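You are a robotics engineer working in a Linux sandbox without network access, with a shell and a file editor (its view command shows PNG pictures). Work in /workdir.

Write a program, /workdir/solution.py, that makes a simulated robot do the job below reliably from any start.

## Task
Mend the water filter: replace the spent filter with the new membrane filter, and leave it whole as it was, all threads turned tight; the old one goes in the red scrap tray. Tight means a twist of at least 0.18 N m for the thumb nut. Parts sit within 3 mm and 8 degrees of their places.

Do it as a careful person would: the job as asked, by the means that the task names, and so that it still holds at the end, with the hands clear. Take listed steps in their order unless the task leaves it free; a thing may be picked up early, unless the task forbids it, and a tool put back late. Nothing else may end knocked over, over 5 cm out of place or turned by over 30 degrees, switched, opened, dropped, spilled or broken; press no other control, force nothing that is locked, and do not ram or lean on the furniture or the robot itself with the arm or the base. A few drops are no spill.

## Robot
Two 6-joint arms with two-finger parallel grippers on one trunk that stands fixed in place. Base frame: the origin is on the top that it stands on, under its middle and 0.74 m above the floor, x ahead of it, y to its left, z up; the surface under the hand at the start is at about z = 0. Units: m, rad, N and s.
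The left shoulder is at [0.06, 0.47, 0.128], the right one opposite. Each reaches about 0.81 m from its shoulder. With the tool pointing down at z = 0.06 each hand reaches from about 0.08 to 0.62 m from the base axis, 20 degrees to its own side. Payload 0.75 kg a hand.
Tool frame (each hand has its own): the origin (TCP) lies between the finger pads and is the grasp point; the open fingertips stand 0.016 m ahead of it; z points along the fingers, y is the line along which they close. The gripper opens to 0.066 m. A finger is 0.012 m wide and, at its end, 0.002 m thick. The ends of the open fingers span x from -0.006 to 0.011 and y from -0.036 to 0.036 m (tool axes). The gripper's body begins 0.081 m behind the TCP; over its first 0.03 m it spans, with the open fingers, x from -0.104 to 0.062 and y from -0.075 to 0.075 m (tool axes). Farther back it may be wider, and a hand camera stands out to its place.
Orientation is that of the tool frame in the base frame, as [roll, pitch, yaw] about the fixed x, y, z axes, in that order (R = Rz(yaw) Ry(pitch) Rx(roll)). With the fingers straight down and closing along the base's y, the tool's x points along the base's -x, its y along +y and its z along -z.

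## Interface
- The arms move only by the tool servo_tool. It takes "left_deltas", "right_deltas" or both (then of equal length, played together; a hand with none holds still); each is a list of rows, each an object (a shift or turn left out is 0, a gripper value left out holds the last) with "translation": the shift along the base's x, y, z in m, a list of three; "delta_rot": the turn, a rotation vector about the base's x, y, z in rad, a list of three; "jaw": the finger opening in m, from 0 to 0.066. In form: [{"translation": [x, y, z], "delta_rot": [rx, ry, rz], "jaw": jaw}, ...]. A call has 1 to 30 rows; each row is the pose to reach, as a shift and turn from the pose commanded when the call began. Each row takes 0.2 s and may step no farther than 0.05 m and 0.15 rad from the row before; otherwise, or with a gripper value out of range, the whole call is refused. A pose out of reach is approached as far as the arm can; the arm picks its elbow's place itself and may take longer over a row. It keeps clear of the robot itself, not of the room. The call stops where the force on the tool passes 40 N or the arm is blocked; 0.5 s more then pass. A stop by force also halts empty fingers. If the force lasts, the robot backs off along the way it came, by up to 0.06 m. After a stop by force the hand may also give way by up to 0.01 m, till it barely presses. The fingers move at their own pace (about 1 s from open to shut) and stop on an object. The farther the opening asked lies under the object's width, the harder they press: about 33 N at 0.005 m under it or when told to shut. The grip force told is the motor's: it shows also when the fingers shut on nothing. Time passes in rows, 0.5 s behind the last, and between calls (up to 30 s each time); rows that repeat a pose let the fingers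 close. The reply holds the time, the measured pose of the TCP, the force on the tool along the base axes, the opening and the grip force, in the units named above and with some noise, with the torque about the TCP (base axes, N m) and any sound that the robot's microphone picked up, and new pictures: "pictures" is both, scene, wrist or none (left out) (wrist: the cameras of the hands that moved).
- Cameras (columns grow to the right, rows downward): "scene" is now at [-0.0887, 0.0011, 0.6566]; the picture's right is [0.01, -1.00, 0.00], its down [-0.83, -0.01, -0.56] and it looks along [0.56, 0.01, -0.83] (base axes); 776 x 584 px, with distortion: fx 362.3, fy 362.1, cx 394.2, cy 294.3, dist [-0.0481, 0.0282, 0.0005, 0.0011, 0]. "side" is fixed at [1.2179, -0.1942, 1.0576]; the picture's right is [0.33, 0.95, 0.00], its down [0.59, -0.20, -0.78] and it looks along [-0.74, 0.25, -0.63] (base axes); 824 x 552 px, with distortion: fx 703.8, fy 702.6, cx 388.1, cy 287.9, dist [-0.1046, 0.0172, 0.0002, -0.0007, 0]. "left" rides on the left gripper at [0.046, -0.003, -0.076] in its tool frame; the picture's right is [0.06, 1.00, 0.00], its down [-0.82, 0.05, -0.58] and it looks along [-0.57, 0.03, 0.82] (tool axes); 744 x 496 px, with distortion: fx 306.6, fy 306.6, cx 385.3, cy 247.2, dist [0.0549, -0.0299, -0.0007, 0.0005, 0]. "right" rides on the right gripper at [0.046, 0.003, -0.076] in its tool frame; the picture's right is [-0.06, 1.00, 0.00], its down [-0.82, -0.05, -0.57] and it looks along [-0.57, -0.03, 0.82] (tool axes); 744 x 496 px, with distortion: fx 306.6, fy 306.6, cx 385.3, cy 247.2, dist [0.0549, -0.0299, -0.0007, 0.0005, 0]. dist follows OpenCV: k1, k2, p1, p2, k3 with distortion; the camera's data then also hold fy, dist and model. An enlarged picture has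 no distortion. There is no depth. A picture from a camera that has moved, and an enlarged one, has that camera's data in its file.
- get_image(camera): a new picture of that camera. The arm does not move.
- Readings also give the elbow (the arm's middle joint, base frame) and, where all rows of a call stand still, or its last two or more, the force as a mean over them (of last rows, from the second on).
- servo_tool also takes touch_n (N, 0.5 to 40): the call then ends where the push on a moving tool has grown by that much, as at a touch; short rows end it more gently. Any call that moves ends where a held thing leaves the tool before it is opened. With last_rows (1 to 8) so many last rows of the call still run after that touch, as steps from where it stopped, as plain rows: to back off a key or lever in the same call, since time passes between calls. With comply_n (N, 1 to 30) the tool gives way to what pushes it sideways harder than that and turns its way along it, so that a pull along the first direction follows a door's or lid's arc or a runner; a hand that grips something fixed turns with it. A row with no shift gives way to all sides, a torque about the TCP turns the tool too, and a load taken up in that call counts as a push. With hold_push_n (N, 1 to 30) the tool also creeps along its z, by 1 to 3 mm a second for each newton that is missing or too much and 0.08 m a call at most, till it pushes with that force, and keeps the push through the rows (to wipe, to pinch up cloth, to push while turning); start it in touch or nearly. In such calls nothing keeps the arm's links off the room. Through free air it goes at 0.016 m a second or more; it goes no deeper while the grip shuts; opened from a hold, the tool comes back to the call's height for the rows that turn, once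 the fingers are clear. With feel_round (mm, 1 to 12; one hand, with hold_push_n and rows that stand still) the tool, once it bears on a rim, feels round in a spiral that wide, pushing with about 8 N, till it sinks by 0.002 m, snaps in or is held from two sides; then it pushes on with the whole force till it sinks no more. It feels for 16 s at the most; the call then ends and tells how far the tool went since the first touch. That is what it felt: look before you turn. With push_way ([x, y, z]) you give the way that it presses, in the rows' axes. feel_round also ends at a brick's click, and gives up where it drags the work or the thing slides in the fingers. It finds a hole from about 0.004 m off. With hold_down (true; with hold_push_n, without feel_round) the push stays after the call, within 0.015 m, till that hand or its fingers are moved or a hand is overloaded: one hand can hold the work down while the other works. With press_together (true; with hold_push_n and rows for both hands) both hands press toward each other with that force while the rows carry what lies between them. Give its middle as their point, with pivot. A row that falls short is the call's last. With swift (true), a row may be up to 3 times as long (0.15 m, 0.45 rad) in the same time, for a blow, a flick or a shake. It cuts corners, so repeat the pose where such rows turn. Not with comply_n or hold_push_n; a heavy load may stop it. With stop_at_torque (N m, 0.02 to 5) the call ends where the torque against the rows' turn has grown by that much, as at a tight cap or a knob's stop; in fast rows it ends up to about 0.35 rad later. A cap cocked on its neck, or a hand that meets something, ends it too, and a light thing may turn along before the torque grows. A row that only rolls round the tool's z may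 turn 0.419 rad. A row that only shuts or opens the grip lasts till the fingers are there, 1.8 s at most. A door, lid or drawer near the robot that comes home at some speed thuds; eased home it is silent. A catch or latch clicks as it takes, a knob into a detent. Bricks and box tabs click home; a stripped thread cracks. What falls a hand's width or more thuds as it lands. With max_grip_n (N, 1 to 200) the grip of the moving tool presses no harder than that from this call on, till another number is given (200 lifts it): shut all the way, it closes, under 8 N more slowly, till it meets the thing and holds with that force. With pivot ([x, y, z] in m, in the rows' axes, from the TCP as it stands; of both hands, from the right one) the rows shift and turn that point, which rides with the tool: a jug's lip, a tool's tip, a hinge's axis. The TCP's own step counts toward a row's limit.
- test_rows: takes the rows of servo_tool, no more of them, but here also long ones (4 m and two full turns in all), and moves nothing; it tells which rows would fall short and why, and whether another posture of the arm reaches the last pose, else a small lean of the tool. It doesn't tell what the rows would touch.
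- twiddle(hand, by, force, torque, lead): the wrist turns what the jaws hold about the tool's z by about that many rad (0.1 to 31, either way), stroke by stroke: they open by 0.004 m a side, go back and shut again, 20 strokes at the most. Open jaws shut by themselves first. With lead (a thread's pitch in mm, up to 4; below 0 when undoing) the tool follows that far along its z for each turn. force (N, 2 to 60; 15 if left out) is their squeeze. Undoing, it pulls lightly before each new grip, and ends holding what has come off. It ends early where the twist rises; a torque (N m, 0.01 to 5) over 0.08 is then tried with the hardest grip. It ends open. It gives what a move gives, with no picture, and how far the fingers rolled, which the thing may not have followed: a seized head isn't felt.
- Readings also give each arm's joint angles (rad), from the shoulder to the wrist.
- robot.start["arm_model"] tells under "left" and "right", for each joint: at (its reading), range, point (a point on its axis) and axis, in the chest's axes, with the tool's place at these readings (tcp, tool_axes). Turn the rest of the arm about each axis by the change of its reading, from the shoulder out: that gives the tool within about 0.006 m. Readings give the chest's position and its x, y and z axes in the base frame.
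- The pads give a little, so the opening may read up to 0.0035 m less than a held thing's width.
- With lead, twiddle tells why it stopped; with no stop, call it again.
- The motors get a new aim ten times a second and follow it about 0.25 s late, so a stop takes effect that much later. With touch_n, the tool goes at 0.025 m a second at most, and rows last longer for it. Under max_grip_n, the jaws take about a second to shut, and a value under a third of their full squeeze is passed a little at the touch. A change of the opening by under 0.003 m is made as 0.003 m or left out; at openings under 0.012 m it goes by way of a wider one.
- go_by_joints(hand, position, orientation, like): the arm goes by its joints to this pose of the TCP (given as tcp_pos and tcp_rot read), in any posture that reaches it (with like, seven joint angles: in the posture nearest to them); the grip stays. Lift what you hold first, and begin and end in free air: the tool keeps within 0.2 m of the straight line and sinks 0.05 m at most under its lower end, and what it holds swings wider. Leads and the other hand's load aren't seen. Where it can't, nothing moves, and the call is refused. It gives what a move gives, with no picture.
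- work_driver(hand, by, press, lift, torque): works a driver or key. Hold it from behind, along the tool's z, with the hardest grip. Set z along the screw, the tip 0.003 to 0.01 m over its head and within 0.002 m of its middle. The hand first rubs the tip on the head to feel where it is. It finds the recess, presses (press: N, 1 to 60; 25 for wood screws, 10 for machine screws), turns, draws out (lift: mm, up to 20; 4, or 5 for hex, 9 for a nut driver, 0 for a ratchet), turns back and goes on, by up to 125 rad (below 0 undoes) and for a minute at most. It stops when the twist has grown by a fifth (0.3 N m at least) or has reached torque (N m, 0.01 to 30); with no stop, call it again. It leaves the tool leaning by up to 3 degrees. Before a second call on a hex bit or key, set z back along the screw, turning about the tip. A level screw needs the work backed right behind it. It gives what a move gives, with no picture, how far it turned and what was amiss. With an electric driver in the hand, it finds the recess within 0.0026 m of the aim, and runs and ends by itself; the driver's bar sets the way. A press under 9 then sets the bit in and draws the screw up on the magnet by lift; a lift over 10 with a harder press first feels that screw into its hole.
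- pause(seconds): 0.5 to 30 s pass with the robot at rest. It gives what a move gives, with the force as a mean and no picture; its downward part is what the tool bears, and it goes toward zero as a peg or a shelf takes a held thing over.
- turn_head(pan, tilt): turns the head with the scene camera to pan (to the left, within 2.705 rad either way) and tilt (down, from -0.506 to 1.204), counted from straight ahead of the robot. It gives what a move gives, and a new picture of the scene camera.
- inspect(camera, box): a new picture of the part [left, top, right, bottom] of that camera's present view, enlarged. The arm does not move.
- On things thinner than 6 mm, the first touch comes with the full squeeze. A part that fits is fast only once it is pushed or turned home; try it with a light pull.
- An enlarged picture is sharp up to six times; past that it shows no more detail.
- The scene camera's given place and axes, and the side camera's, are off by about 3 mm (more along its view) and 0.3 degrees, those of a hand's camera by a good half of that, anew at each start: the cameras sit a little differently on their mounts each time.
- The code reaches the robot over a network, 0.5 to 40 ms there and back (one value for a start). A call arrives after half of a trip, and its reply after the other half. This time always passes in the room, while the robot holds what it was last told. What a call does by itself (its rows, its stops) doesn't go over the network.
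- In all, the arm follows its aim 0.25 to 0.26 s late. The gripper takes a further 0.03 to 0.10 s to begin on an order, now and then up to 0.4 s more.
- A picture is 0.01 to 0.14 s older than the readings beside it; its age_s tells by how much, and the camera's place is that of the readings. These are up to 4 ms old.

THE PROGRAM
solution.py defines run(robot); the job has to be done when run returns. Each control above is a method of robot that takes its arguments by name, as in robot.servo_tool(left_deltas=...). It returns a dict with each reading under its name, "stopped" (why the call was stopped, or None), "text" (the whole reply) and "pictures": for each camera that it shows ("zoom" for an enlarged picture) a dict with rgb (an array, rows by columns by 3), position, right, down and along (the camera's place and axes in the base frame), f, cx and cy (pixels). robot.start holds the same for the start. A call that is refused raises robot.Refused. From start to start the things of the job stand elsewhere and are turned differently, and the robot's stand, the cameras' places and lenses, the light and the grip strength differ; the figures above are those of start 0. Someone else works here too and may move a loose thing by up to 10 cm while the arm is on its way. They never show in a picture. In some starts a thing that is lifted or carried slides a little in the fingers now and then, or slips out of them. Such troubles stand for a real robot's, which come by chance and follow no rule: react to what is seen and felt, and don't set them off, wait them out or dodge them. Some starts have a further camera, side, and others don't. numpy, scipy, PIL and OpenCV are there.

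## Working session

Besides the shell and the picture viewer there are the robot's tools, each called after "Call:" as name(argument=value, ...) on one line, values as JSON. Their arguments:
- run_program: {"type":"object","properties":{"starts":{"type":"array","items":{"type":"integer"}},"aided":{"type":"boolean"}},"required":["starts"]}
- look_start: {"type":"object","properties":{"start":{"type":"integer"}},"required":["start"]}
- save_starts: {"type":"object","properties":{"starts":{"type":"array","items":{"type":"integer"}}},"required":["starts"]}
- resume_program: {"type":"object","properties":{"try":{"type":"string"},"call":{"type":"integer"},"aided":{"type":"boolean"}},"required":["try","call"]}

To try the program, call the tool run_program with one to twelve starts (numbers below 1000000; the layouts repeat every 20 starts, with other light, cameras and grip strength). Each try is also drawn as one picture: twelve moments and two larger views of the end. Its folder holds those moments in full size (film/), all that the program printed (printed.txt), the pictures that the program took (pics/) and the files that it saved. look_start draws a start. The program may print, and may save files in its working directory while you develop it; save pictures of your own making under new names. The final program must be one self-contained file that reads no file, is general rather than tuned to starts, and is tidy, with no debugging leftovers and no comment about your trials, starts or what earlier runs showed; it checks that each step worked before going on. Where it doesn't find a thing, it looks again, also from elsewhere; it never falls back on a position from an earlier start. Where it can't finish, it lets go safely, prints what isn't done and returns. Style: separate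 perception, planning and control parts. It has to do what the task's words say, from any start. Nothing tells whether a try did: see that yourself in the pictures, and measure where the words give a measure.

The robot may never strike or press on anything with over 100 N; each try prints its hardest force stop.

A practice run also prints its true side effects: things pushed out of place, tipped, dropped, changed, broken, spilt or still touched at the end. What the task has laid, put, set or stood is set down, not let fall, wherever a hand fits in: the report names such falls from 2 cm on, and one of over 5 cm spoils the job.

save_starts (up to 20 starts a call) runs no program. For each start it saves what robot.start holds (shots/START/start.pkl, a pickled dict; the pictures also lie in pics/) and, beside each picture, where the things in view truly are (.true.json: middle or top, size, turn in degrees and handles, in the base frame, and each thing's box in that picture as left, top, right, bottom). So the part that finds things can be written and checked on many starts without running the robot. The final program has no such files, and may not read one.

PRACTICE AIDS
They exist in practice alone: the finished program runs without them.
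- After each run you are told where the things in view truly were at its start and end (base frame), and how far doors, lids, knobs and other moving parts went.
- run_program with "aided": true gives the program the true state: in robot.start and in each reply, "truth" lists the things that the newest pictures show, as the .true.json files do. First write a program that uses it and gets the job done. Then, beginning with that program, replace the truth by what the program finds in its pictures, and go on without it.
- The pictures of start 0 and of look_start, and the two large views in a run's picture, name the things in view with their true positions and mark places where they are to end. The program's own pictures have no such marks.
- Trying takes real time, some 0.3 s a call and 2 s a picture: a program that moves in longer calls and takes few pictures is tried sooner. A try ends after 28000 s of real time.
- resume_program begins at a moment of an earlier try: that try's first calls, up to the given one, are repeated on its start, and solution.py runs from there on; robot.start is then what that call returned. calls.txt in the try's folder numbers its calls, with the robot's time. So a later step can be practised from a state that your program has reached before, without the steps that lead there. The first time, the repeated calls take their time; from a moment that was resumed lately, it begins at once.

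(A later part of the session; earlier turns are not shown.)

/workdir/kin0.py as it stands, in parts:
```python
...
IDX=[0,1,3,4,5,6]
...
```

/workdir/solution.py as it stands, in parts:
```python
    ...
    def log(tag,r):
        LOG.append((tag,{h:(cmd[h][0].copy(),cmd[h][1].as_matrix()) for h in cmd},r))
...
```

View /workdir/v/a.png

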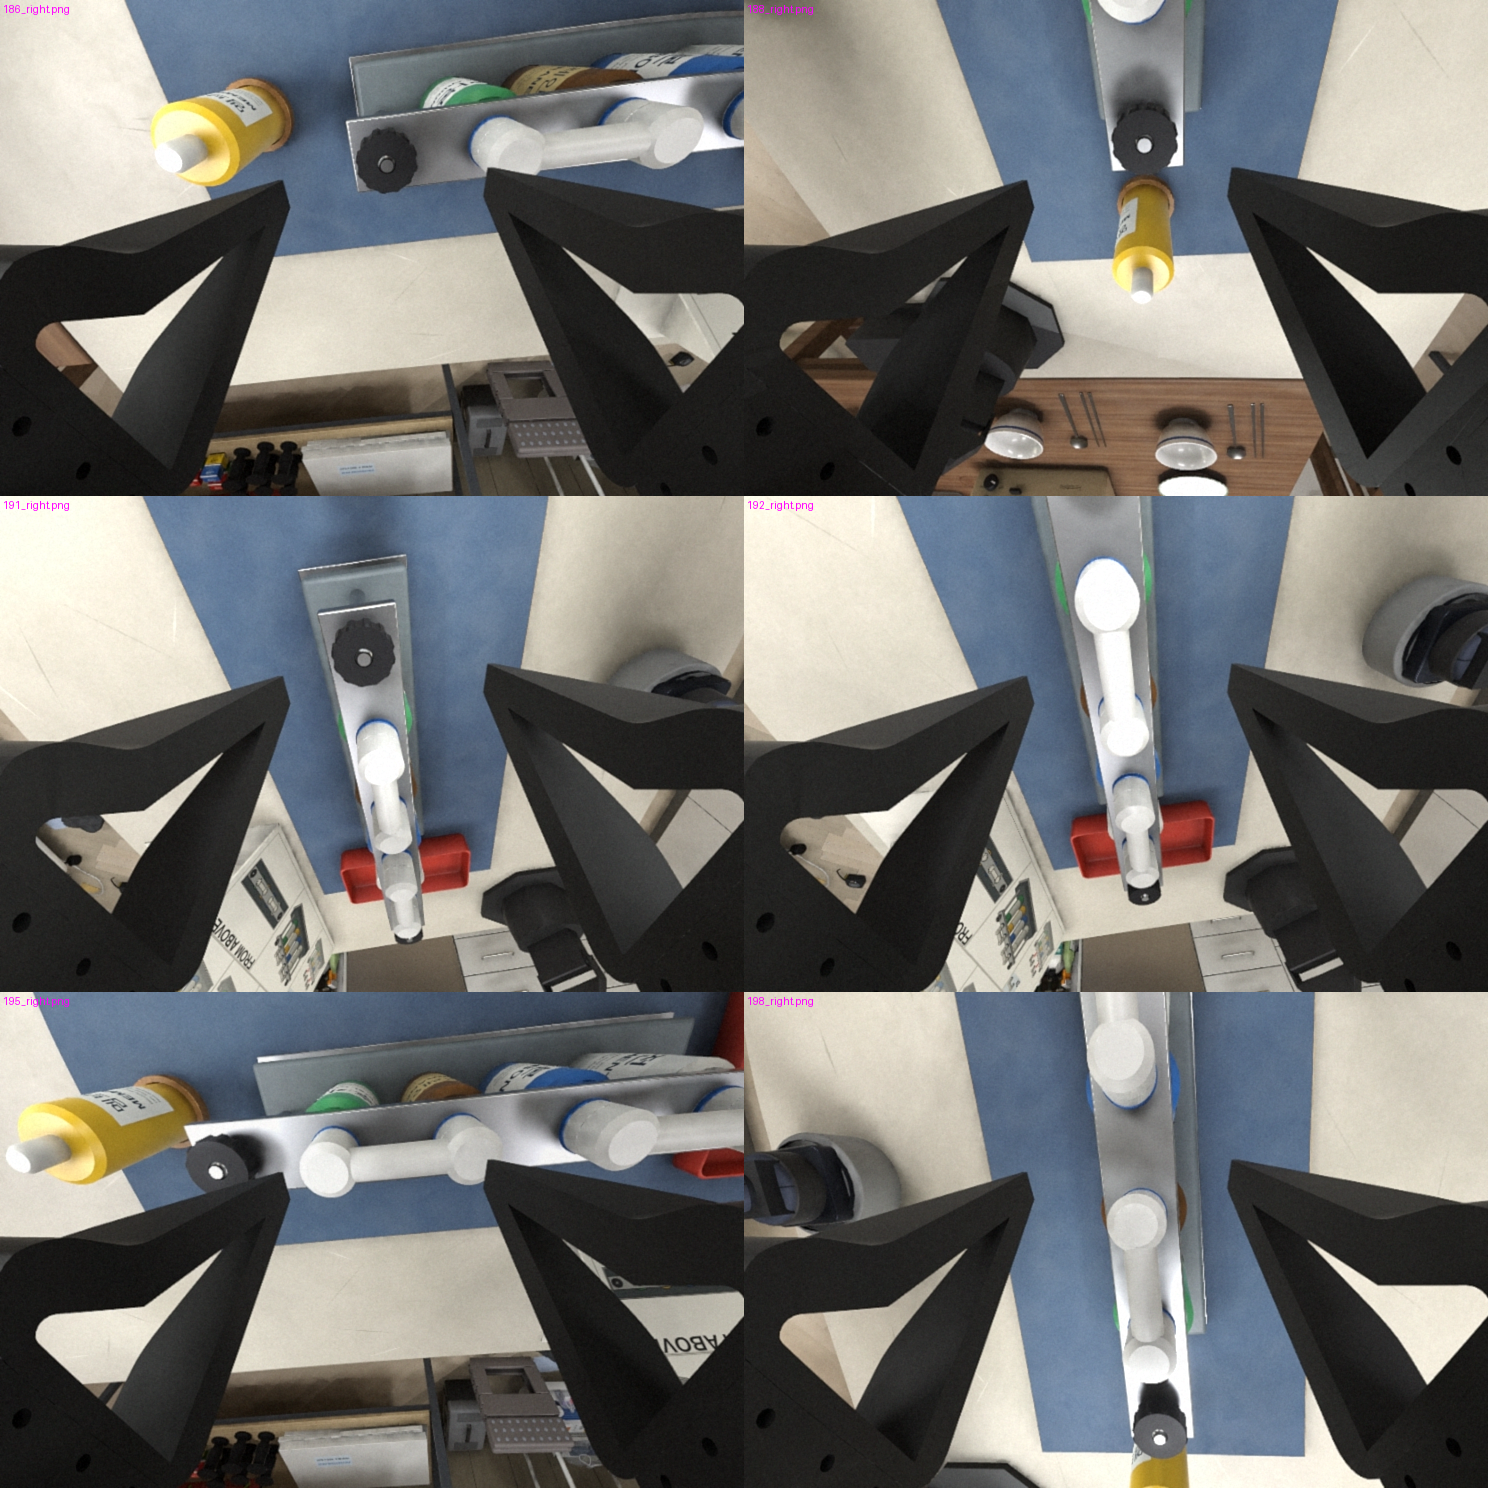

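```bash
cd /workdir; cat > src/a_geom.py <<'EOF'
import cv2
import numpy as np
from scipy.spatial import ConvexHull
from scipy.spatial.transform import Rotation

# ======================================================================================
# Geometry: poses are 4 x 4 matrices, lengths are metres, angles radians
# ======================================================================================

MM = 0.001
DEG = np.pi / 180
EX, EY, EZ = np.eye(3)


def turn(vector):
    return cv2.Rodrigues(np.asarray(vector, float).reshape(3, 1))[0]


def turn_vector(matrix):
    return Rotation.from_matrix(matrix).as_rotvec()


def pose(position=(0, 0, 0), rotation=None):
    result = np.eye(4)
    result[:3, 3] = position
    if rotation is not None:
        result[:3, :3] = rotation
    return result


def inverse(p):
    return pose(-p[:3, :3].T @ p[:3, 3], p[:3, :3].T)


def apply(p, points):
    return np.asarray(points, float) @ p[:3, :3].T + p[:3, 3]


def shifted(p, shift):
    return pose(p[:3, 3] + shift, p[:3, :3])


def nudged(p, step):
    """The pose after a shift (step[:3]) and a turn about its origin (step[3:]), in outer axes."""
    return pose(p[:3, 3] + step[:3], turn(step[3:]) @ p[:3, :3])


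def difference(goal, p):
    """The step for which nudged(p, step) is the goal."""
    return np.r_[goal[:3, 3] - p[:3, 3], turn_vector(goal[:3, :3] @ p[:3, :3].T)]


def norm(vectors):
    return np.sqrt(np.sum(np.square(vectors), axis=-1))


def unit(vectors):
    return vectors / np.maximum(norm(vectors), 1e-12)[..., None]


def angle_between(a, b):
    return float(np.arccos(np.clip(unit(a) @ unit(b), -1, 1)))


# ======================================================================================
# Solids: they give sample points along their edges, and can be hit by rays
# ======================================================================================

EDGE_STEP = 1.0 * MM


def line_samples(a, b):
    count = max(2, int(norm(b - a) / EDGE_STEP))
    along = (np.arange(count) + 0.5)[:, None] / count
    return a + along * (b - a), np.tile((b - a) / count, (count, 1))


def join_samples(samples):
    if not samples:
        return np.zeros((0, 3)), np.zeros((0, 3))
    return np.vstack([s[0] for s in samples]), np.vstack([s[1] for s in samples])


class Hull:
    """The convex hull of some corners. Without 'traced' it only hides what is behind it."""

    def __init__(self, corners, material, traced=True):
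        self.corners = np.array(corners, float)
        self.material = material
        hull = ConvexHull(self.corners)
        self.planes = np.unique(np.round(hull.equations, 8), axis=0)
        self.middle = (self.corners.min(0) + self.corners.max(0)) / 2
        self.radius = norm(self.corners - self.middle).max()
        creases = set()
        for face, others in enumerate(hull.neighbors if traced else []):
            for other in others:
                if hull.equations[face, :3] @ hull.equations[other, :3] < 0.999:
                    creases.add(tuple(sorted(set(hull.simplices[face]) & set(hull.simplices[other]))))
        self.creases = join_samples([line_samples(*self.corners[list(c)]) for c in sorted(creases)])

    def edges(self, eye):
        return self.creases

    def hit(self, eye, rays):
        slope = self.planes[:, :3] @ rays.T
        gap = -(self.planes[:, :3] @ eye + self.planes[:, 3])[:, None]
        reach = gap / np.where(np.abs(slope) < 1e-12, 1e-12, slope)
        enter = np.where(slope < 0, reach, -np.inf).max(0)
        leave = np.where(slope >= 0, reach, np.inf).min(0)
        return np.where((enter < leave) & (enter > 0), enter, np.inf)


def block(size_x, size_y, low, high, material, at=(0, 0), traced=True):
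    corners = [(at[0] + sx * size_x / 2, at[1] + sy * size_y / 2, z)
               for sx in (-1, 1) for sy in (-1, 1) for z in (low, high)]
    return Hull(corners, material, traced)


class Round:
    """A solid of revolution about the z axis of its frame, given by (radius, height) pairs."""

    def __init__(self, profile, material, frame=None, traced=True):
        self.profile = np.array(profile, float)
        self.material = material
        self.frame = np.eye(4) if frame is None else frame
        self.back = inverse(self.frame)
        self.traced = traced
        low, high = self.profile[0, 1], self.profile[-1, 1]
        self.middle = apply(self.frame, [0, 0, (low + high) / 2])
        self.radius = np.hypot(self.profile[:, 0].max(), (high - low) / 2)
        self.bands = [(r0, z0, z1, (r1 - r0) / (z1 - z0))
                      for (r0, z0), (r1, z1) in zip(self.profile, self.profile[1:]) if z1 > z0]
        rims = []
        for radius, z in self.profile if traced else []:
            count = max(40, int(2 * np.pi * radius / EDGE_STEP))
            angles = np.arange(count) * 2 * np.pi / count
            cos, sin = radius * np.cos(angles), radius * np.sin(angles)
            rims.append((np.c_[cos, sin, np.full(count, z)], np.c_[-sin, cos, 0 * cos] * 2 * np.pi / count))
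        self.rims = join_samples(rims)

    def edges(self, eye):
        x, y, z = apply(self.back, eye)
        samples = [self.rims]
        for r0, z0, z1, slope in self.bands if self.traced else []:
            ratio = (r0 + slope * (z - z0)) / max(np.hypot(x, y), 1e-9)
            for side in (-1, 1) if abs(ratio) < 1 else ():
                angle = np.arctan2(y, x) + side * np.arccos(ratio)
                out = np.array([np.cos(angle), np.sin(angle), 0])
                samples.append(line_samples(r0 * out + z0 * EZ, (r0 + slope * (z1 - z0)) * out + z1 * EZ))
        points, steps = join_samples(samples)
        return apply(self.frame, points), steps @ self.frame[:3, :3].T

    def hit(self, eye, rays):
        ex, ey, ez = apply(self.back, eye)
        dx, dy, dz = (rays @ self.frame[:3, :3]).T
        dz = np.where(np.abs(dz) < 1e-9, 1e-9, dz)
        best = np.full(len(rays), np.inf)
        for r0, z0, z1, slope in self.bands:
            level = r0 + slope * (ez - z0)
            a = dx * dx + dy * dy - (slope * dz) ** 2
            a = np.where(np.abs(a) < 1e-12, 1e-12, a)
            b = ex * dx + ey * dy - level * slope * dz
            square = b * b - a * (ex * ex + ey * ey - level * level)
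            reach = (-b - np.sqrt(np.maximum(square, 0))) / a
            z = ez + reach * dz
            best = np.where((square > 0) & (z >= z0) & (z <= z1) & (reach > 0) & (reach < best), reach, best)
            for z, radius in ((z0, r0), (z1, r0 + slope * (z1 - z0))):
                reach = (z - ez) / dz
                inside = (ex + reach * dx) ** 2 + (ey + reach * dy) ** 2 <= radius * radius
                best = np.where(inside & (reach > 0) & (reach < best), reach, best)
        return best


class Body:
    """Solids that move as one."""

    def __init__(self, name, solids, place=None):
        self.name = name
        self.solids = solids
        self.place = np.eye(4) if place is None else place

EOF
cat > src/c_vision.py <<'EOF'

# ======================================================================================
# Perception: pictures, and fitting the solids' outlines to them
# ======================================================================================

class View:
    """A picture with its lens. Points and rays are in the camera's frame."""

    def __init__(self, picture):
        self.rgb = np.ascontiguousarray(picture["rgb"]).astype(np.float32)
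        self.size = np.array(self.rgb.shape[1::-1])
        self.focal = np.array([picture["f"], picture.get("fy") or picture["f"]], float)
        self.centre = np.array([picture["cx"], picture["cy"]], float) + PIXEL_ORIGIN
        self.bend = np.array(picture["dist"], float) if picture.get("dist") is not None else np.zeros(5)
        axes = np.array([picture["right"], picture["down"], picture["along"]], float).T
        self.told = pose(picture["position"], Rotation.from_matrix(axes).as_matrix())
        self.place = self.told.copy()
        self.gain = np.ones(3, np.float32)

    def distorted(self, flat):
        k1, k2, p1, p2, k3 = self.bend
        x, y = flat[..., 0], flat[..., 1]
        r2 = np.minimum(x * x + y * y, 2.6)
        radial = 1 + r2 * (k1 + r2 * (k2 + r2 * k3))
        return np.stack([x * radial + 2 * p1 * x * y + p2 * (r2 + 2 * x * x),
                         y * radial + p1 * (r2 + 2 * y * y) + 2 * p2 * x * y], axis=-1)

    def project(self, points):
        flat = points[..., :2] / np.maximum(points[..., 2:], 1e-4)
        return self.distorted(flat) * self.focal + self.centre

    def rays(self, pixels):
        bent = (np.asarray(pixels, float) - self.centre) / self.focal
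        flat = bent
        for _ in range(6 if self.bend.any() else 0):
            flat = flat + bent - self.distorted(flat)
        return unit(np.concatenate([flat, np.ones_like(flat[..., :1])], axis=-1))

    def pixels_of(self, world_points):
        return self.project(apply(inverse(self.place), world_points))

    def point_at(self, pixel, height):
        ray = self.rays(pixel) @ self.place[:3, :3].T
        return self.place[:3, 3] + ray * ((height - self.place[2, 3]) / ray[..., 2:])

    def contains(self, pixels, margin=3):
        return np.all((pixels > margin) & (pixels < self.size - 1 - margin), axis=-1)

    def colours(self, pixels):
        grid = np.ascontiguousarray(pixels, np.float32).reshape(len(pixels), -1, 2)
        found = cv2.remap(self.rgb, grid, None, cv2.INTER_LINEAR, borderMode=cv2.BORDER_REPLICATE)
        return found.reshape(pixels.shape[:-1] + (3,))


def colour_features(rgb):
    """Redness, blueness and brightness, all on a log scale."""
    logs = np.log(np.asarray(rgb, np.float32) + 12)
    return np.stack([logs[..., 0] - logs[..., 1], logs[..., 2] - logs[..., 1], logs.max(-1)], axis=-1)


def likeness(features, material):
    """From 0 to 1: how well colours suit a material (an index, or one index for each colour)."""
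    red, blue, red_spread, blue_spread, darkest, brightest = np.moveaxis(MATERIAL_TABLE[material], -1, 0)
    outside = np.maximum(np.maximum(darkest - features[..., 2], features[..., 2] - brightest), 0)
    return np.exp(-0.5 * (((features[..., 0] - red) / red_spread) ** 2
                          + ((features[..., 1] - blue) / blue_spread) ** 2 + (outside / 0.18) ** 2))


def cast(view, bodies, rays):
    """For each ray: the distance to the first solid, its material and the number of its body."""
    depth = np.full(len(rays), np.inf)
    material = np.full(len(rays), MATERIAL["unknown"])
    owner = np.full(len(rays), -1)
    for number, body in enumerate(bodies):
        camera = inverse(body.place) @ view.place
        eye, local = camera[:3, 3], rays @ camera[:3, :3].T
        for solid in body.solids:
            offset = solid.middle - eye
            near = np.flatnonzero(offset @ offset - np.maximum(local @ offset, 0) ** 2 <= solid.radius ** 2)
            if len(near):
                reach = solid.hit(eye, local[near])
                closer = reach < depth[near]
                near = near[closer]
                depth[near], material[near], owner[near] = reach[closer], MATERIAL[solid.material], number
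    return depth, material, owner


class Outline:
    """The points of the bodies' edges that a view shows with another material on either side."""

    def __init__(self, view, bodies, spacing=4.0):
        points, steps, owners, solids = [], [], [], []
        for number, body in enumerate(bodies):
            eye = apply(inverse(body.place), view.place[:3, 3])
            for index, solid in enumerate(body.solids):
                local, step = solid.edges(eye)
                points.append(local)
                steps.append(step)
                owners.append(np.full(len(local), number))
                solids.append(np.full(len(local), index))
        self.view, self.bodies = view, bodies
        self.points, self.owner, self.solid = np.vstack(points), np.concatenate(owners), np.concatenate(solids)
        seen = self.in_camera()
        pixels = view.project(seen)
        along = view.project(self.in_camera(self.points + np.vstack(steps))) - pixels
        length = norm(along) * (view.contains(pixels) & (seen[:, 2] > 0.4 * norm(seen)))
        keep = np.flatnonzero(np.diff(np.floor(np.cumsum(length) / spacing), prepend=0) > 0)
        normal = unit(along[keep]) @ np.array([[0, 1], [-1, 0]])
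        probes = pixels[keep, None] + normal[:, None] * np.array([-2.4, -0.6, 0, 0.6, 2.4])[:, None]
        depth, material, _ = (a.reshape(-1, 5) for a in cast(view, bodies, view.rays(probes.reshape(-1, 2))))
        clear = ((depth[:, 2] > norm(seen[keep]) - 0.6 * MM) & (material[:, 1] != material[:, 3])
                 & (material[:, 0] == material[:, 1]) & (material[:, 3] == material[:, 4])
                 & np.all(material != MATERIAL["hidden"], axis=1))
        self.index = keep = keep[clear]
        self.points, self.owner, self.solid = self.points[keep], self.owner[keep], self.solid[keep]
        self.pixels, self.normal, self.sides = pixels[keep], normal[clear], material[clear][:, [0, 4]]

    def in_camera(self, points=None):
        points = self.points if points is None else points
        frames = np.array([inverse(self.view.place) @ body.place for body in self.bodies])[self.owner]
        return np.einsum("nij,nj->ni", frames[:, :3, :3], points) + frames[:, :3, 3]

    def offsets(self):
        """How far each point has moved along its normal since the outline was made, in pixels."""
        return np.sum((self.view.project(self.in_camera()) - self.pixels) * self.normal, axis=1)

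    def search(self, reach, keep=3):
        """Finds the likeliest steps of colour across each edge, within so many pixels."""
        pad = 5
        half = int(2 * reach) + pad
        across = np.arange(-half, half + 1) * 0.5
        line = self.pixels[:, None] + self.normal[:, None] * across[:, None]
        aside = self.normal[:, None, ::-1] * (1, -1)
        profile = sum(self.view.colours(line + k * aside) for k in (-1, 0, 1)) / 3
        slope = norm(profile[:, pad + 1:-pad + 3] + profile[:, pad:-pad + 2]
                     - profile[:, pad - 2:-pad] - profile[:, pad - 3:-pad - 1]) / 2
        before, middle, after = slope[:, :-2], slope[:, 1:-1], slope[:, 2:]
        features = colour_features(profile * self.view.gain)
        suits = (np.sqrt(likeness(features[:, 1:-2 * pad + 1], self.sides[:, :1]) + 0.002)
                 * np.sqrt(likeness(features[:, 2 * pad - 1:-1], self.sides[:, 1:]) + 0.002))
        score = suits * middle ** 2 / (middle ** 2 + 18 ** 2)
        score *= (middle >= before) & (middle > after) & self.view.contains(line[:, pad:-pad], 1)
        where = across[pad:-pad] + 0.25 * (before - after) / np.minimum(before - 2 * middle + after, -1e-6)
        best = np.argsort(-score, axis=1)[:, :keep]
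        self.found, self.score = np.take_along_axis(where, best, 1), np.take_along_axis(score, best, 1)

    def match(self, blur):
        """For each point the miss to its likeliest step, in pixels, and how sure that is (0 to 1)."""
        miss = self.found - self.offsets()[:, None]
        weight = self.score / (1 + (miss / (2 * blur)) ** 2) ** 2
        best = np.argmax(weight, axis=1)[:, None]
        return np.take_along_axis(miss, best, 1)[:, 0], np.take_along_axis(weight, best, 1)[:, 0]

    def gradients(self):
        """The points in the world, and the change of their offsets with a shift of them."""
        seen = self.in_camera()
        base = self.view.project(seen)
        slopes = [np.sum((self.view.project(seen + 1e-5 * axis) - base) * self.normal, axis=1) / 1e-5
                  for axis in np.eye(3)]
        return apply(self.view.place, seen), np.array(slopes).T @ self.view.place[:3, :3].T


class Freedom:
    """Views and bodies that may move as one, about a frame, by about 'spread' along and about its axes."""

    def __init__(self, members, frame, spread):
        self.members = members
        self.frame = frame.copy()
        self.spread = np.array(spread, float)
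        self.moved = np.zeros(6)
        self.doubt = self.spread.copy()

    def move(self, step):
        shift = self.frame @ pose(step[:3], turn(step[3:])) @ inverse(self.frame)
        for member in self.members:
            member.place = shift @ member.place
        self.frame = shift @ self.frame
        self.moved += step

    def columns(self, outline, points, slopes):
        sign = np.array([body in self.members for body in outline.bodies], float)[outline.owner]
        sign -= outline.view in self.members
        axes = self.frame[:3, :3]
        return sign[:, None] * np.c_[slopes @ axes, np.cross(points - self.frame[:3, 3], slopes) @ axes]


def fit(sights, freedoms, reaches=(12, 4)):
    """Moves the freedoms till the outlines lie on the edges of the pictures; sights are (view, bodies)."""
    spread = np.concatenate([freedom.spread for freedom in freedoms])
    outlines = []
    for reach in reaches:
        outlines = [Outline(view, bodies, 4.0 if reach < 6 else 6.0) for view, bodies in sights]
        outlines = [outline for outline in outlines if len(outline.points)]
        for outline in outlines:
            outline.search(reach)
        for blur in np.geomspace(reach / 2, max(reach / 10, 0.4), 6):
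            moved = np.concatenate([freedom.moved for freedom in freedoms])
            matrix, pull = np.eye(len(spread)), -moved / np.maximum(spread, 1e-12)
            for outline in outlines:
                miss, weight = outline.match(blur)
                points, slopes = outline.gradients()
                rows = np.hstack([freedom.columns(outline, points, slopes) for freedom in freedoms]) * spread
                weighted = rows.T * weight / (3 * blur) ** 2
                matrix += weighted @ rows
                pull += weighted @ miss
            cover = np.linalg.inv(matrix)
            step, doubt = cover @ pull * spread, np.sqrt(np.diag(cover)) * spread
            for number, freedom in enumerate(freedoms):
                freedom.move(step[6 * number:6 * number + 6])
                freedom.doubt = doubt[6 * number:6 * number + 6]
    return outlines


def agreement(outlines, bodies):
    """The share of the bodies' outline that lies on fitting edges, and the number of such points."""
    hits = [np.zeros(0, bool)]
    for outline in outlines:
        miss, weight = outline.match(0.8)
        mine = np.array([body in bodies for body in outline.bodies])[outline.owner]
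        hits.append(((np.abs(miss) < 1.2) & (weight > 0.1))[mine])
    hits = np.concatenate(hits)
    return (float(hits.mean()) if len(hits) else 0.0), int(hits.sum())

EOF
python3 - <<'EOF'
import pickle,numpy as np
from PIL import Image
L=pickle.load(open('/workdir/runs/003_start0/log.pkl','rb'))
im=[r for t,c,r in L if t=='pic_right'][0]['pictures']['right']['rgb']
Image.fromarray(im[20:220,130:530]).resize((1600,800),Image.BICUBIC).save('/workdir/v/a.png')
EOF
```

```text
(no output)
```

View /workdir/v/a.png

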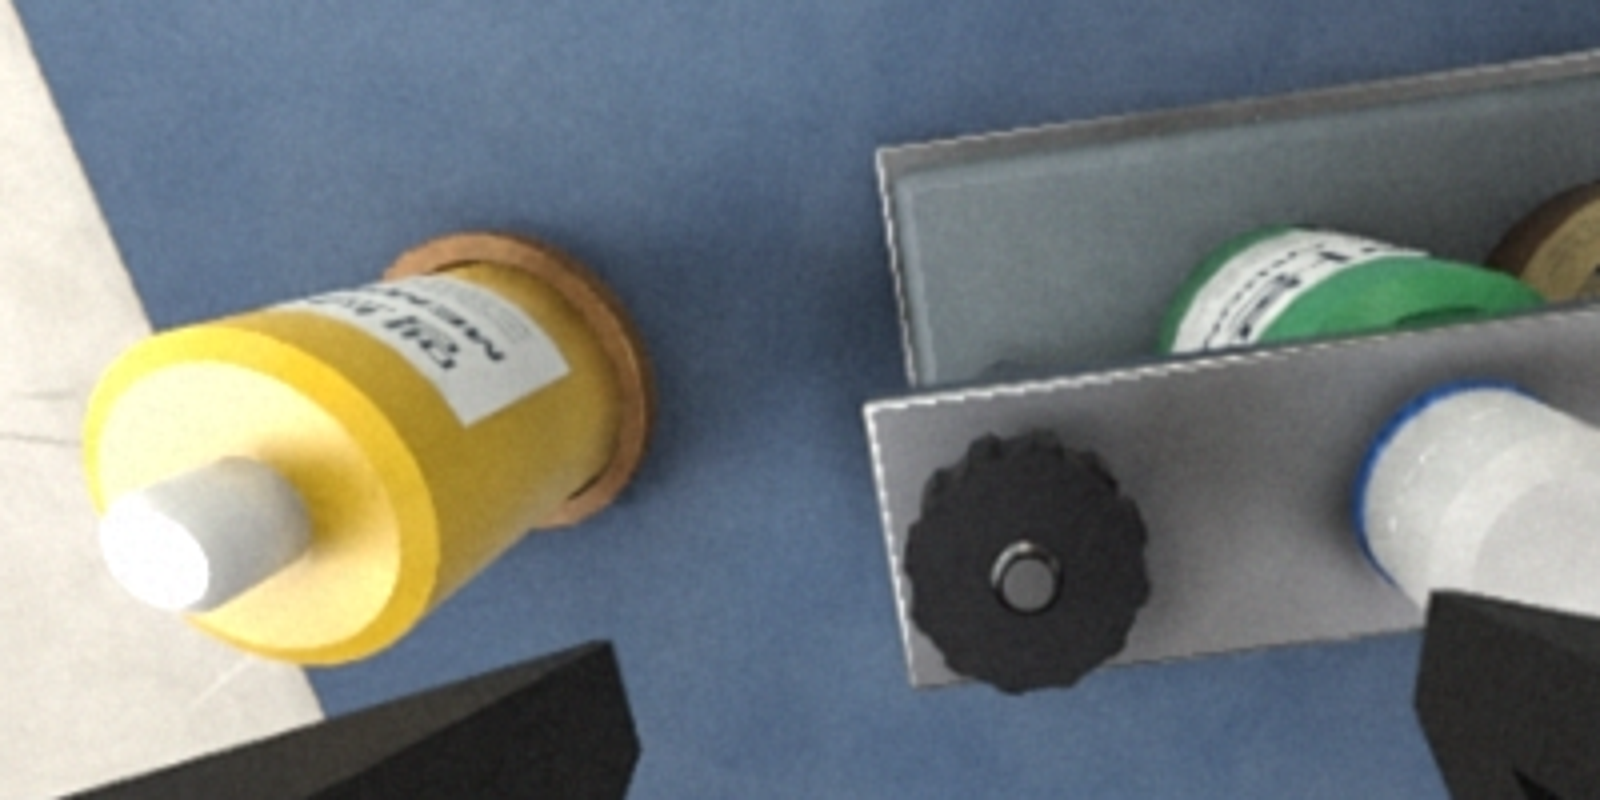

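```bash
cd /workdir; cat > src/b_kit.py <<'EOF'

# ======================================================================================
# The kit: what its parts look like. The rack's frame has y along the row, z = 0 on the table
# ======================================================================================

# name: redness, blueness, their spreads, least and greatest brightness (see colour_features)
MATERIALS = {
    "unknown": (0.0, 0.0, 9.0, 9.0, 0.0, 9.0),
    "hidden": (0.0, 0.0, 9.0, 9.0, 0.0, 9.0),
    "table": (0.02, -0.06, 0.08, 0.09, 4.9, 5.6),
    "board": (-0.25, 0.27, 0.11, 0.12, 4.1, 5.25),
    "ply": (0.10, -0.25, 0.15, 0.25, 4.2, 5.4),
    "base": (-0.10, 0.05, 0.08, 0.08, 4.1, 5.2),
    "steel": (0.0, 0.03, 0.09, 0.09, 4.2, 5.6),
    "black": (0.0, 0.02, 0.14, 0.14, 2.5, 4.3),
    "white": (0.0, -0.01, 0.07, 0.08, 5.1, 5.6),
    "seal": (-0.6, 0.5, 0.35, 0.25, 4.5, 5.5),
    "blue": (-0.6, 0.5, 0.35, 0.25, 4.4, 5.5),
    "green": (-0.75, -0.45, 0.35, 0.2, 4.1, 5.3),
    "brown": (0.45, -0.55, 0.18, 0.3, 3.9, 5.2),
    "yellow": (0.17, -1.0, 0.11, 0.45, 4.7, 5.6),
    "cork": (0.35, -0.45, 0.16, 0.22, 4.3, 5.4),
    "red": (1.05, -0.05, 0.35, 0.18, 4.3, 5.5),
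}
MATERIAL = {name: number for number, name in enumerate(MATERIALS)}
MATERIAL_TABLE = np.array(list(MATERIALS.values()), np.float32)
PIXEL_ORIGIN = 0.0

D = dict(board_x=310, board_y=680, board_z=9, board_at=-10, plate_x=92, plate_y=344, plate_z=11,
         base_x=84, base_y=336, base_z=43, post_r=7.5, stud_r=4, stud_z=176, stud_y=150,
         pitch=63, fil_r=24, fil_z=23, fil_h=124, fil_ch=4, fil_cr=4, nip_r=7.5, nip_h=149, nip_ch=2, nip_cr=1.5,
         bar_x=38, bar_y=336, bar_z=148, bar_h=9, nut_r=14.6, nut_z=157, nut_h=17, nut_ch=1.5,
         link_r=12.3, link_z=158, link_h=34, link_ch=3, link_cr=3, seal_h=3, seal_r=12.5, pipe_r=7.5, pipe_z=24,
         ring_r=30, ring_ri=25, ring_z=23, ring_y=-260, tray_x=200, tray_y=105, tray_h=35, tray_at=268)


def d(name):
    return D[name] * MM


def kit_solids():
    at = (d("board_at"), 0)
    solids = [block(d("board_x") + 0.08, d("board_y") + 0.08, -0.01, 0, "table", at, traced=False),
              block(d("board_x"), d("board_y"), 0, d("board_z") - 0.0002, "ply", at, traced=False),
              block(d("board_x"), d("board_y"), d("board_z") - 0.0002, d("board_z"), "board", at),
              block(d("plate_x"), d("plate_y"), d("board_z"), d("plate_z"), "steel"),
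              block(d("base_x"), d("base_y"), d("plate_z"), d("base_z"), "base")]
    for side in (-1, 1):
        solids.append(Round([(d("post_r"), d("base_z")), (d("post_r"), d("bar_z")), (d("stud_r"), d("bar_z")),
                             (d("stud_r"), d("stud_z") - 0.001), (d("stud_r") - 0.001, d("stud_z"))], "steel", pose((0, side * d("stud_y"), 0))))
    return solids


def ring_solids():
    return [Round([(d("ring_r"), d("board_z")), (d("ring_r"), d("ring_z"))], "cork", pose((d("board_at"), d("ring_y"), 0)))]


def filter_solids(material):
    r, h = d("fil_r"), d("fil_h")
    return [Round([(r - d("fil_cr"), 0), (r, d("fil_ch")), (r, d("base_z") - d("fil_z")), (r, h - d("fil_ch")), (r - d("fil_cr"), h)], material),
            Round([(d("nip_r"), h), (d("nip_r"), d("nip_h") - d("nip_ch")), (d("nip_r") - d("nip_cr"), d("nip_h"))], "white")]


def bar_solids():
    return [block(d("bar_x"), d("bar_y"), 0, d("bar_h"), "steel")]


def nut_solids():
    r, h, c = d("nut_r"), d("nut_h"), d("nut_ch")
    return [Round([(r - c, 0), (r, c), (r, h - c), (r - c, h)], "black")]


def link_solids():
    r, h = d("link_r"), d("link_h")
    solids = [Round([(d("pipe_r"), -d("pitch") / 2), (d("pipe_r"), d("pitch") / 2)], "white",
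                    pose((0, 0, d("pipe_z")), turn(EX * np.pi / 2)))]
    for side in (-1, 1):
        frame = pose((0, side * d("pitch") / 2, 0))
        solids.append(Round([(r, d("seal_h")), (r, h - d("link_ch")), (r - d("link_cr"), h)], "white", frame))
        solids.append(Round([(d("seal_r"), 0), (d("seal_r"), d("seal_h"))], "seal", frame))
    return solids


def tray_solids():
    c = 0.006
    corners = [(sx * (d("tray_x") / 2 - a), sy * (d("tray_y") / 2 - b), z)
               for sx in (-1, 1) for sy in (-1, 1) for a, b in ((c, 0), (0, c)) for z in (0, d("tray_h"))]
    return [Hull(corners, "red")]

EOF
cat > dev.py <<'EOF'
import pickle, json, glob, time, sys
import numpy as np, cv2
from PIL import Image
np.set_printoptions(precision=2,suppress=True,linewidth=200)
for f in ('a_geom','b_kit','c_vision'): exec(open(f'/workdir/src/{f}.py').read())
def loadpic(base):
    base=base.replace('.png','')
    p=json.load(open(base+'.json')); p['rgb']=np.array(Image.open(base+'.png').convert('RGB')); return p
def assembled(rack=(0.32,-0.005,0)):
    K=pose(rack)
    B=[Body('kit',kit_solids(),K.copy()),Body('ring',ring_solids(),K.copy())]
    for i,m in enumerate(['white','blue','brown','green']):
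        B.append(Body('f%d'%i,filter_solids(m),K@pose((0,(1.5-i)*d('pitch'),d('fil_z')))))
    B.append(Body('new',filter_solids('yellow'),K@pose((d('board_at'),d('ring_y'),d('board_z')))))
    B.append(Body('bar',bar_solids(),K@pose((0,0,d('bar_z')))))
    for s in(-1,1):
        B.append(Body('nut%d'%s,nut_solids(),K@pose((0,s*d('stud_y'),d('nut_z')))))
        B.append(Body('link%d'%s,link_solids(),K@pose((0,s*d('pitch'),d('link_z')))))
    B.append(Body('tray',tray_solids(),K@pose((d('board_at'),d('tray_at'),d('board_z')))))
    return B
def draw(view,bodies,out=None,scale=2,crop=None,alledges=False,outline=None):
    im=view.rgb.astype(np.uint8)
    x0,y0,x1,y1=crop or (0,0,*view.size)
    im=cv2.resize(im[y0:y1,x0:x1],None,fx=scale,fy=scale,interpolation=cv2.INTER_CUBIC)
    def dot(p,c,r=1):
        q=((np.array(p)-(x0,y0)+0.5)*scale-0.5)
        if np.all(np.abs(q)<1e4): cv2.circle(im,tuple(int(round(v*16)) for v in q),int(r*16),c,-1,cv2.LINE_AA,4)
    if alledges:
        for b in bodies:
            eye=apply(inverse(b.place),view.place[:3,3])
            for s in b.solids:
                P=apply(inverse(view.place)@b.place,s.edges(eye)[0][::alledges])
                P=P[P[:,2]>0.4*norm(P)]
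                if not len(P): continue
                dep,_,_=cast(view,bodies,unit(P))
                for p in view.project(P[dep>norm(P)-0.0006]): dot(p,(255,0,255),0.6)
    else:
        o=outline
        if o is None: o=Outline(view,bodies); o.search(4)
        miss,w=o.match(0.8); off=o.offsets()
        for p,n,m,ww,f in zip(o.pixels,o.normal,miss,w,off):
            dot(p+n*f,(0,255,0) if abs(m)<0.5 and ww>0.1 else (255,255,0) if abs(m)<1.2 and ww>0.1 else (255,0,255),0.9)
    if out: Image.fromarray(im).save(out)
    return im
def tile(ims,cols,out):
    h=max(i.shape[0] for i in ims);w=max(i.shape[1] for i in ims)
    W=np.zeros((h*((len(ims)+cols-1)//cols),w*cols,3),np.uint8)
    for k,i in enumerate(ims): W[h*(k//cols):h*(k//cols)+i.shape[0],w*(k%cols):w*(k%cols)+i.shape[1]]=i
    Image.fromarray(W).save(out)
EOF
cat > t1.py <<'EOF'
from dev import *
B=assembled()
vs=[View(loadpic(f'runs/002_start0/pics/{n}')) for n in ('003_zoom','004_zoom','001_scene')]
F=Freedom(vs,vs[0].place,[.003]*3+[.005]*3)
t=time.time()
o=fit([(v,B) for v in vs],[F],(20,10,4))
print(time.time()-t,F.moved*1e3,agreement(o,B))
tile([draw(v,B,scale=1,alledges=1) for v in vs[:2]],2,'v/a.png')
EOF
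python3 t1.py
```

```text
0.38887453079223633 [-1.07  7.2  -0.38  4.87  4.69 -0.65] (0.5506115014311735, 2116)
```

View /workdir/v/a.png

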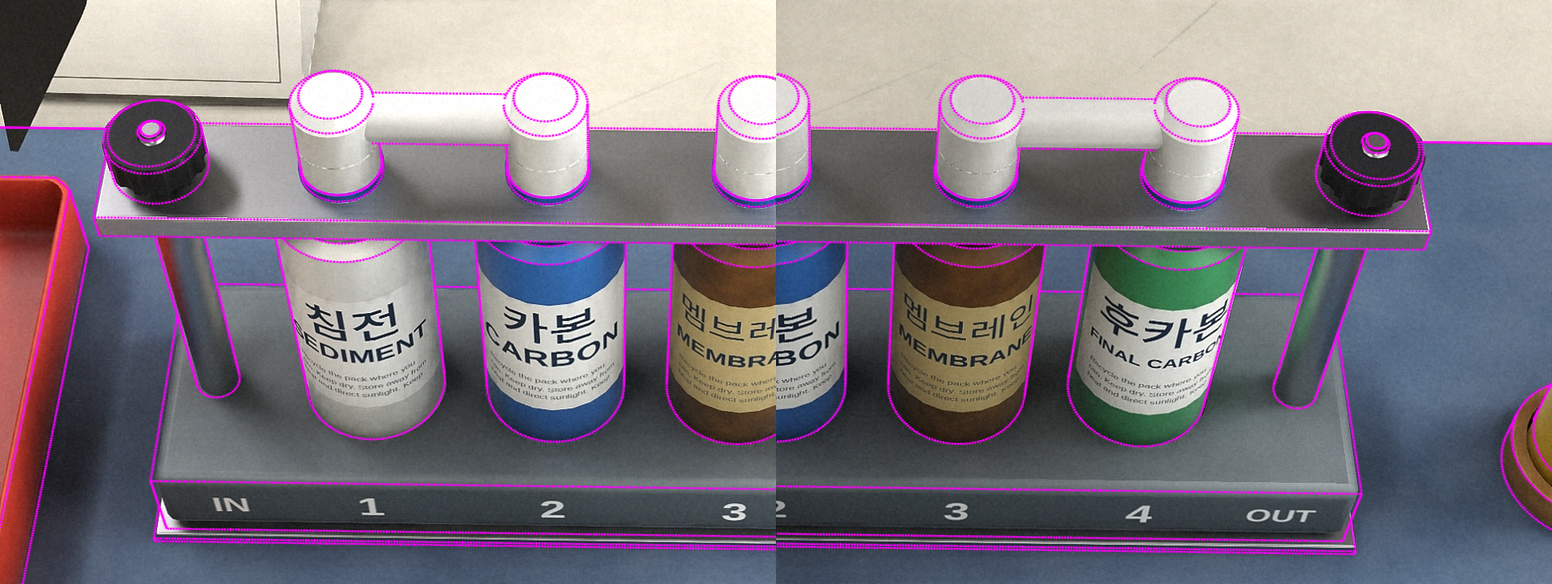

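```bash
cd /workdir; cat >> src/c_vision.py <<'EOF'

def coarse_turn(view, bodies, reach):
    """Turns the view, by up to so many radians, till the colours lie where the bodies put them."""
    grid = np.stack(np.meshgrid(np.arange(6, view.size[0], 12.0), np.arange(6, view.size[1], 12.0)), -1)
    rays = view.rays(grid.reshape(-1, 2))
    _, material, _ = cast(view, bodies, rays)
    known = material > MATERIAL["hidden"]
    rays, material = rays[known], material[known]
    small = cv2.resize(view.rgb, None, fx=0.25, fy=0.25, interpolation=cv2.INTER_AREA)
    features = colour_features(small * view.gain)
    maps = np.array([likeness(features, m) for m in range(len(MATERIALS))])
    maps = (maps + 0.03) / (maps.mean(axis=(1, 2), keepdims=True) + 0.03)
    maps = np.log(maps) * (likeness(features, MATERIAL["black"]) < 0.5)
    maps = np.pad(maps, ((0, 0), (1, 1), (1, 1)))
    best, span = np.zeros(3), reach
    while span > 0.25 * DEG:
        steps = np.linspace(-span, span, 7)
        trials = best + np.stack(np.meshgrid(steps, steps, steps), -1).reshape(-1, 3)
        cells = view.project(rays @ Rotation.from_rotvec(trials).as_matrix()) / 4 + 1.125
        columns = np.clip(cells[..., 0].astype(int), 0, maps.shape[2] - 1)
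        rows = np.clip(cells[..., 1].astype(int), 0, maps.shape[1] - 1)
        best, span = trials[np.argmax(maps[material, rows, columns].sum(axis=1))], span * 0.4
    view.place = view.place @ pose(rotation=turn(best))

EOF
cat > t2.py <<'EOF'
from dev import *
from kin0 import Kin,IDX
L=pickle.load(open('runs/003_start0/log.pkl','rb'))
def tool(r,h): return pose(r[h+'_tcp_pos'],Rotation.from_euler('xyz',r[h+'_tcp_rot']).as_matrix())
r=[r for t,c,r in L if t=='pic_right'][0]
v=View(r['pictures']['right']); M=inverse(tool(r,'right'))@v.told
print(M*1e3)
for px,y in [((283,181),-.034),((290,207),-.033),((200,480),-.033),((490,169),.034),((484,195),.033),((600,470),.033)]:
    ray=M[:3,:3]@v.rays(px); print(px,(M[:3,3]+ray*(y-M[1,3])/ray[1])*1e3)
def fingers(jaw):
    out=[]
    for s in(-1,1):
        c=[(0.006,0,0.016),(-0.006,0,0.016),(0.006,.002,0.016),(-0.006,.002,0.016),(-0.017,0,-0.055),(0.017,0.01,-0.04),(0.02,0.04,-0.06),(-0.02,0.04,-0.08),(-0.02,0,-0.08)]
        out.append(Hull([(x,s*(jaw/2+y),z) for x,y,z in c],'hidden',False))
    return out
ims=[];res=[]
for tag,c,r in L:
    if not tag.startswith('pic'): continue
    h=tag[4:]
    v=View(r['pictures'][h]); T=tool(r,h)
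    hand=Body('hand',fingers(0.066),T.copy())
    B=assembled()+[hand]
    t=time.time()
    coarse_turn(v,B,7*DEG); hand.place=v.place@inverse(v.told)@T
    t1=time.time()-t
    F=Freedom([v,hand],v.place,[.01]*3+[.03]*3)
    o=fit([(v,B)],[F],(24,12,6,3))
    e=difference(hand.place,T); el=np.r_[T[:3,:3].T@e[:3],T[:3,:3].T@e[3:]]
    a=lambda v:' '.join('%5.1f'%x for x in v)
    print(h[0],a(T[:3,3]*100),'| dp',a(e[:3]*1e3),'dr',a(e[3:]/DEG),'| tool',a(el[:3]*1e3),'dr',a(el[3:]/DEG),'| %.2f %d'%agreement(o,B),'%.2f %.2f'%(t1,time.time()-t),a(F.doubt[:3]*1e3))
    ims.append(draw(v,B,scale=1,outline=o[0])); res.append((h,r,v.place.copy()))
tile([ims[i] for i in (0,2,5,7)],2,'v/a.png')
pickle.dump(res,open('v/res3.pkl','wb'))
EOF
python3 t2.py
```

```text
[[ -59.55 -816.79 -573.85   46.42]
 [ 998.22  -47.25  -36.34    2.7 ]
 [   2.57 -575.    818.15  -76.81]
 [   0.      0.      0.   1000.  ]]
(283, 181) [  7.42 -34.    19.93]
(290, 207) [ -0.9  -33.    17.22]
(200, 480) [-15.4  -33.   -55.76]
(490, 169) [ 7.67 34.   19.57]
(484, 195) [-1.01 33.   18.71]
(600, 470) [-12.73  33.   -56.41]
r  32.0 -15.2  23.7 | dp  -1.9  -4.4   4.6 dr   1.1   3.8  -2.5 | tool   1.9  -4.4  -4.7 dr  -1.1   3.8   2.6 | 0.70 830 0.14 0.31   0.2   0.1   0.2
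r  31.9 -15.3  23.4 | dp  -2.7  -4.1   8.7 dr   1.4   3.8  -2.5 | tool  -1.1  -4.8  -8.7 dr   1.8   3.7   2.5 | 0.81 605 0.08 0.19   0.2   0.3   0.2
r  31.8 -15.4  23.3 | dp  -1.5  -3.7   8.2 dr   1.2   4.1  -2.6 | tool  -3.9  -1.4  -8.1 dr   4.1   1.2   2.5 | 0.85 540 0.06 0.16   0.1   0.3   0.2
r  31.9 -15.2  23.2 | dp  -3.4  -6.2   7.9 dr   1.8   3.7  -2.7 | tool   6.8  -1.9  -7.9 dr  -3.9   1.3   2.7 | 0.81 770 0.09 0.28   0.2   0.2   0.2
r  31.7 -15.4  23.4 | dp  -1.9  -5.5   8.8 dr   1.5   4.1  -2.6 | tool   5.6   2.0  -8.7 dr  -4.1  -1.5   2.6 | 0.77 828 0.08 0.24   0.2   0.3   0.2
r  31.9  -7.0  23.7 | dp  -0.3  -9.5   8.9 dr   0.9   4.2  -1.9 | tool   9.6   0.5  -8.9 dr  -4.2  -0.9   1.9 | 0.78 800 0.07 0.23   0.1   0.3   0.2
r  32.0  -6.5  22.5 | dp   0.2 -10.8  10.4 dr   1.5   4.6  -2.2 | tool   7.0   0.3 -13.2 dr  -3.7  -1.6   3.5 | 0.77 652 0.06 0.21   0.1   0.3   0.4
r  31.9  -6.8  23.7 | dp  -0.5  -6.3   4.2 dr   0.6   3.9  -2.0 | tool   0.5  -6.2  -4.3 dr  -0.6   3.9   2.0 | 0.63 913 0.10 0.30   0.2   0.1   0.2
r  31.9  -6.8  23.7 | dp   0.4  -7.8   8.4 dr   1.0   4.1  -2.0 | tool  -8.0   0.4  -8.2 dr   4.1   1.1   2.0 | 0.79 703 0.07 0.20   0.1   0.3   0.2
r  32.1  -2.1  22.2 | dp   1.6  -7.7   9.2 dr   1.1   4.7  -2.2 | tool  -3.7   1.6 -11.4 dr   3.6   1.1   3.8 | 0.83 828 0.11 0.27   0.1   0.2   0.2
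r  32.0 -14.8  22.4 | dp  -1.7  -4.6   4.9 dr   1.1   3.7  -2.7 | tool   1.8  -4.6  -4.8 dr  -1.2   3.8   2.7 | 0.69 705 0.09 0.28   0.2   0.1   0.2
r  22.2 -15.0  22.8 | dp  -6.0  -6.4   5.9 dr   0.5   3.6  -2.9 | tool   6.1  -6.5  -5.8 dr  -0.5   3.6   2.8 | 0.77 684 0.13 0.31   0.4   0.4   0.3
r  19.9 -12.2  12.9 | dp  -3.9  -6.7   3.3 dr  -0.4   3.4  -4.2 | tool   3.9  -6.6  -3.5 dr   0.4   3.4   4.3 | 0.61 617 0.17 0.32   0.2   0.2   0.1
r  21.9 -15.2  22.2 | dp  -6.6  -6.0   5.0 dr   0.4   3.6  -2.9 | tool   6.7  -6.1  -4.8 dr  -0.4   3.6   2.9 | 0.77 690 0.09 0.28   0.4   0.4   0.2
r  35.6 -26.3  25.3 | dp  -4.2  -0.8   4.4 dr   2.1   2.8  -2.8 | tool   4.2  -0.7  -4.4 dr  -2.1   2.7   2.9 | 0.81 613 0.09 0.22   0.4   0.3   0.2
l  31.7  15.5  23.3 | dp   0.8   7.3   3.1 dr   0.9   1.5   2.7 | tool  -0.8   7.3  -3.1 dr  -0.9   1.5  -2.7 | 0.69 747 0.08 0.26   0.3   0.1   0.2
l  31.9  15.4  23.3 | dp  -0.1   6.0   7.1 dr   0.6   1.3   2.7 | tool  -4.3   4.3  -7.0 dr  -1.4   0.5  -2.7 | 0.72 500 0.08 0.19   0.2   0.4   0.2
l  31.8  15.3  23.3 | dp   2.2   4.0   7.0 dr   0.7   1.3   2.7 | tool  -4.1  -2.2  -6.9 dr  -1.4  -0.7  -2.7 | 0.83 447 0.06 0.16   0.2   0.3   0.2
l  31.8  15.2  22.9 | dp   0.8   8.7   6.1 dr   0.9   1.4   2.9 | tool   5.6   6.7  -6.1 dr   0.4   1.6  -2.9 | 0.74 678 0.09 0.28   0.2   0.3   0.2
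l  31.8  15.3  23.2 | dp   2.5   8.4   6.9 dr   1.4   1.5   2.8 | tool   8.4   2.3  -6.9 dr   1.5   1.4  -2.9 | 0.76 874 0.14 0.34   0.2   0.3   0.2
l  31.9   6.9  23.7 | dp   3.1  10.7   7.4 dr   1.5   1.3   2.7 | tool  10.7   2.9  -7.4 dr   1.3   1.4  -2.8 | 0.78 838 0.08 0.24   0.1   0.3   0.2
l  32.0   6.5  22.5 | dp   2.9   9.2   5.3 dr   1.6   2.2   2.3 | tool   7.1   2.7  -8.0 dr   1.4   1.5  -3.0 | 0.73 651 0.07 0.24   0.1   0.3   0.2
l  31.9   6.7  23.7 | dp   1.7   7.3   3.1 dr   1.1   1.4   2.6 | tool  -1.7   7.3  -3.1 dr  -1.2   1.4  -2.6 | 0.63 773 0.20 0.45   0.2   0.1   0.2
l  31.8   6.7  23.6 | dp   3.0   3.0   6.9 dr   1.0   1.2   2.7 | tool  -3.1  -3.1  -6.8 dr  -1.3  -1.1  -2.6 | 0.75 604 0.07 0.20   0.1   0.3   0.3
l  32.0   1.9  22.2 | dp   2.8   5.6   5.2 dr   0.7   2.3   2.4 | tool  -3.2  -2.9  -6.9 dr  -1.2  -0.7  -3.1 | 0.71 820 0.10 0.27   0.1   0.3   0.2
l  32.1  14.8  22.4 | dp   0.6   7.0   3.3 dr   0.9   1.4   2.7 | tool  -0.6   7.0  -3.2 dr  -0.9   1.4  -2.7 | 0.74 713 0.09 0.27   0.2   0.1   0.2
l  22.1  15.1  22.7 | dp  -1.7   8.5   4.6 dr   1.2   0.9   2.7 | tool   1.7   8.6  -4.5 dr  -1.2   0.9  -2.7 | 0.67 564 0.10 0.27   0.5   0.4   0.3
l  19.8  12.4  12.7 | dp  -0.6   9.1   2.1 dr   1.7   0.7   3.0 | tool   0.6   9.1  -2.2 dr  -1.7   0.6  -3.0 | 0.67 663 0.16 0.31   0.2   0.3   0.1
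l  21.8  15.0  22.2 | dp  -2.0   8.2   4.1 dr   1.3   0.8   2.7 | tool   2.0   8.3  -3.9 dr  -1.3   0.9  -2.7 | 0.67 579 0.09 0.27   0.5   0.4   0.3
l  35.6  26.2  25.2 | dp  -2.9   5.4   4.1 dr   0.8   1.0   2.9 | tool   2.8   5.4  -4.1 dr  -0.8   1.0  -2.9 | 0.68 487 0.07 0.18   1.4   0.6   0.3
```

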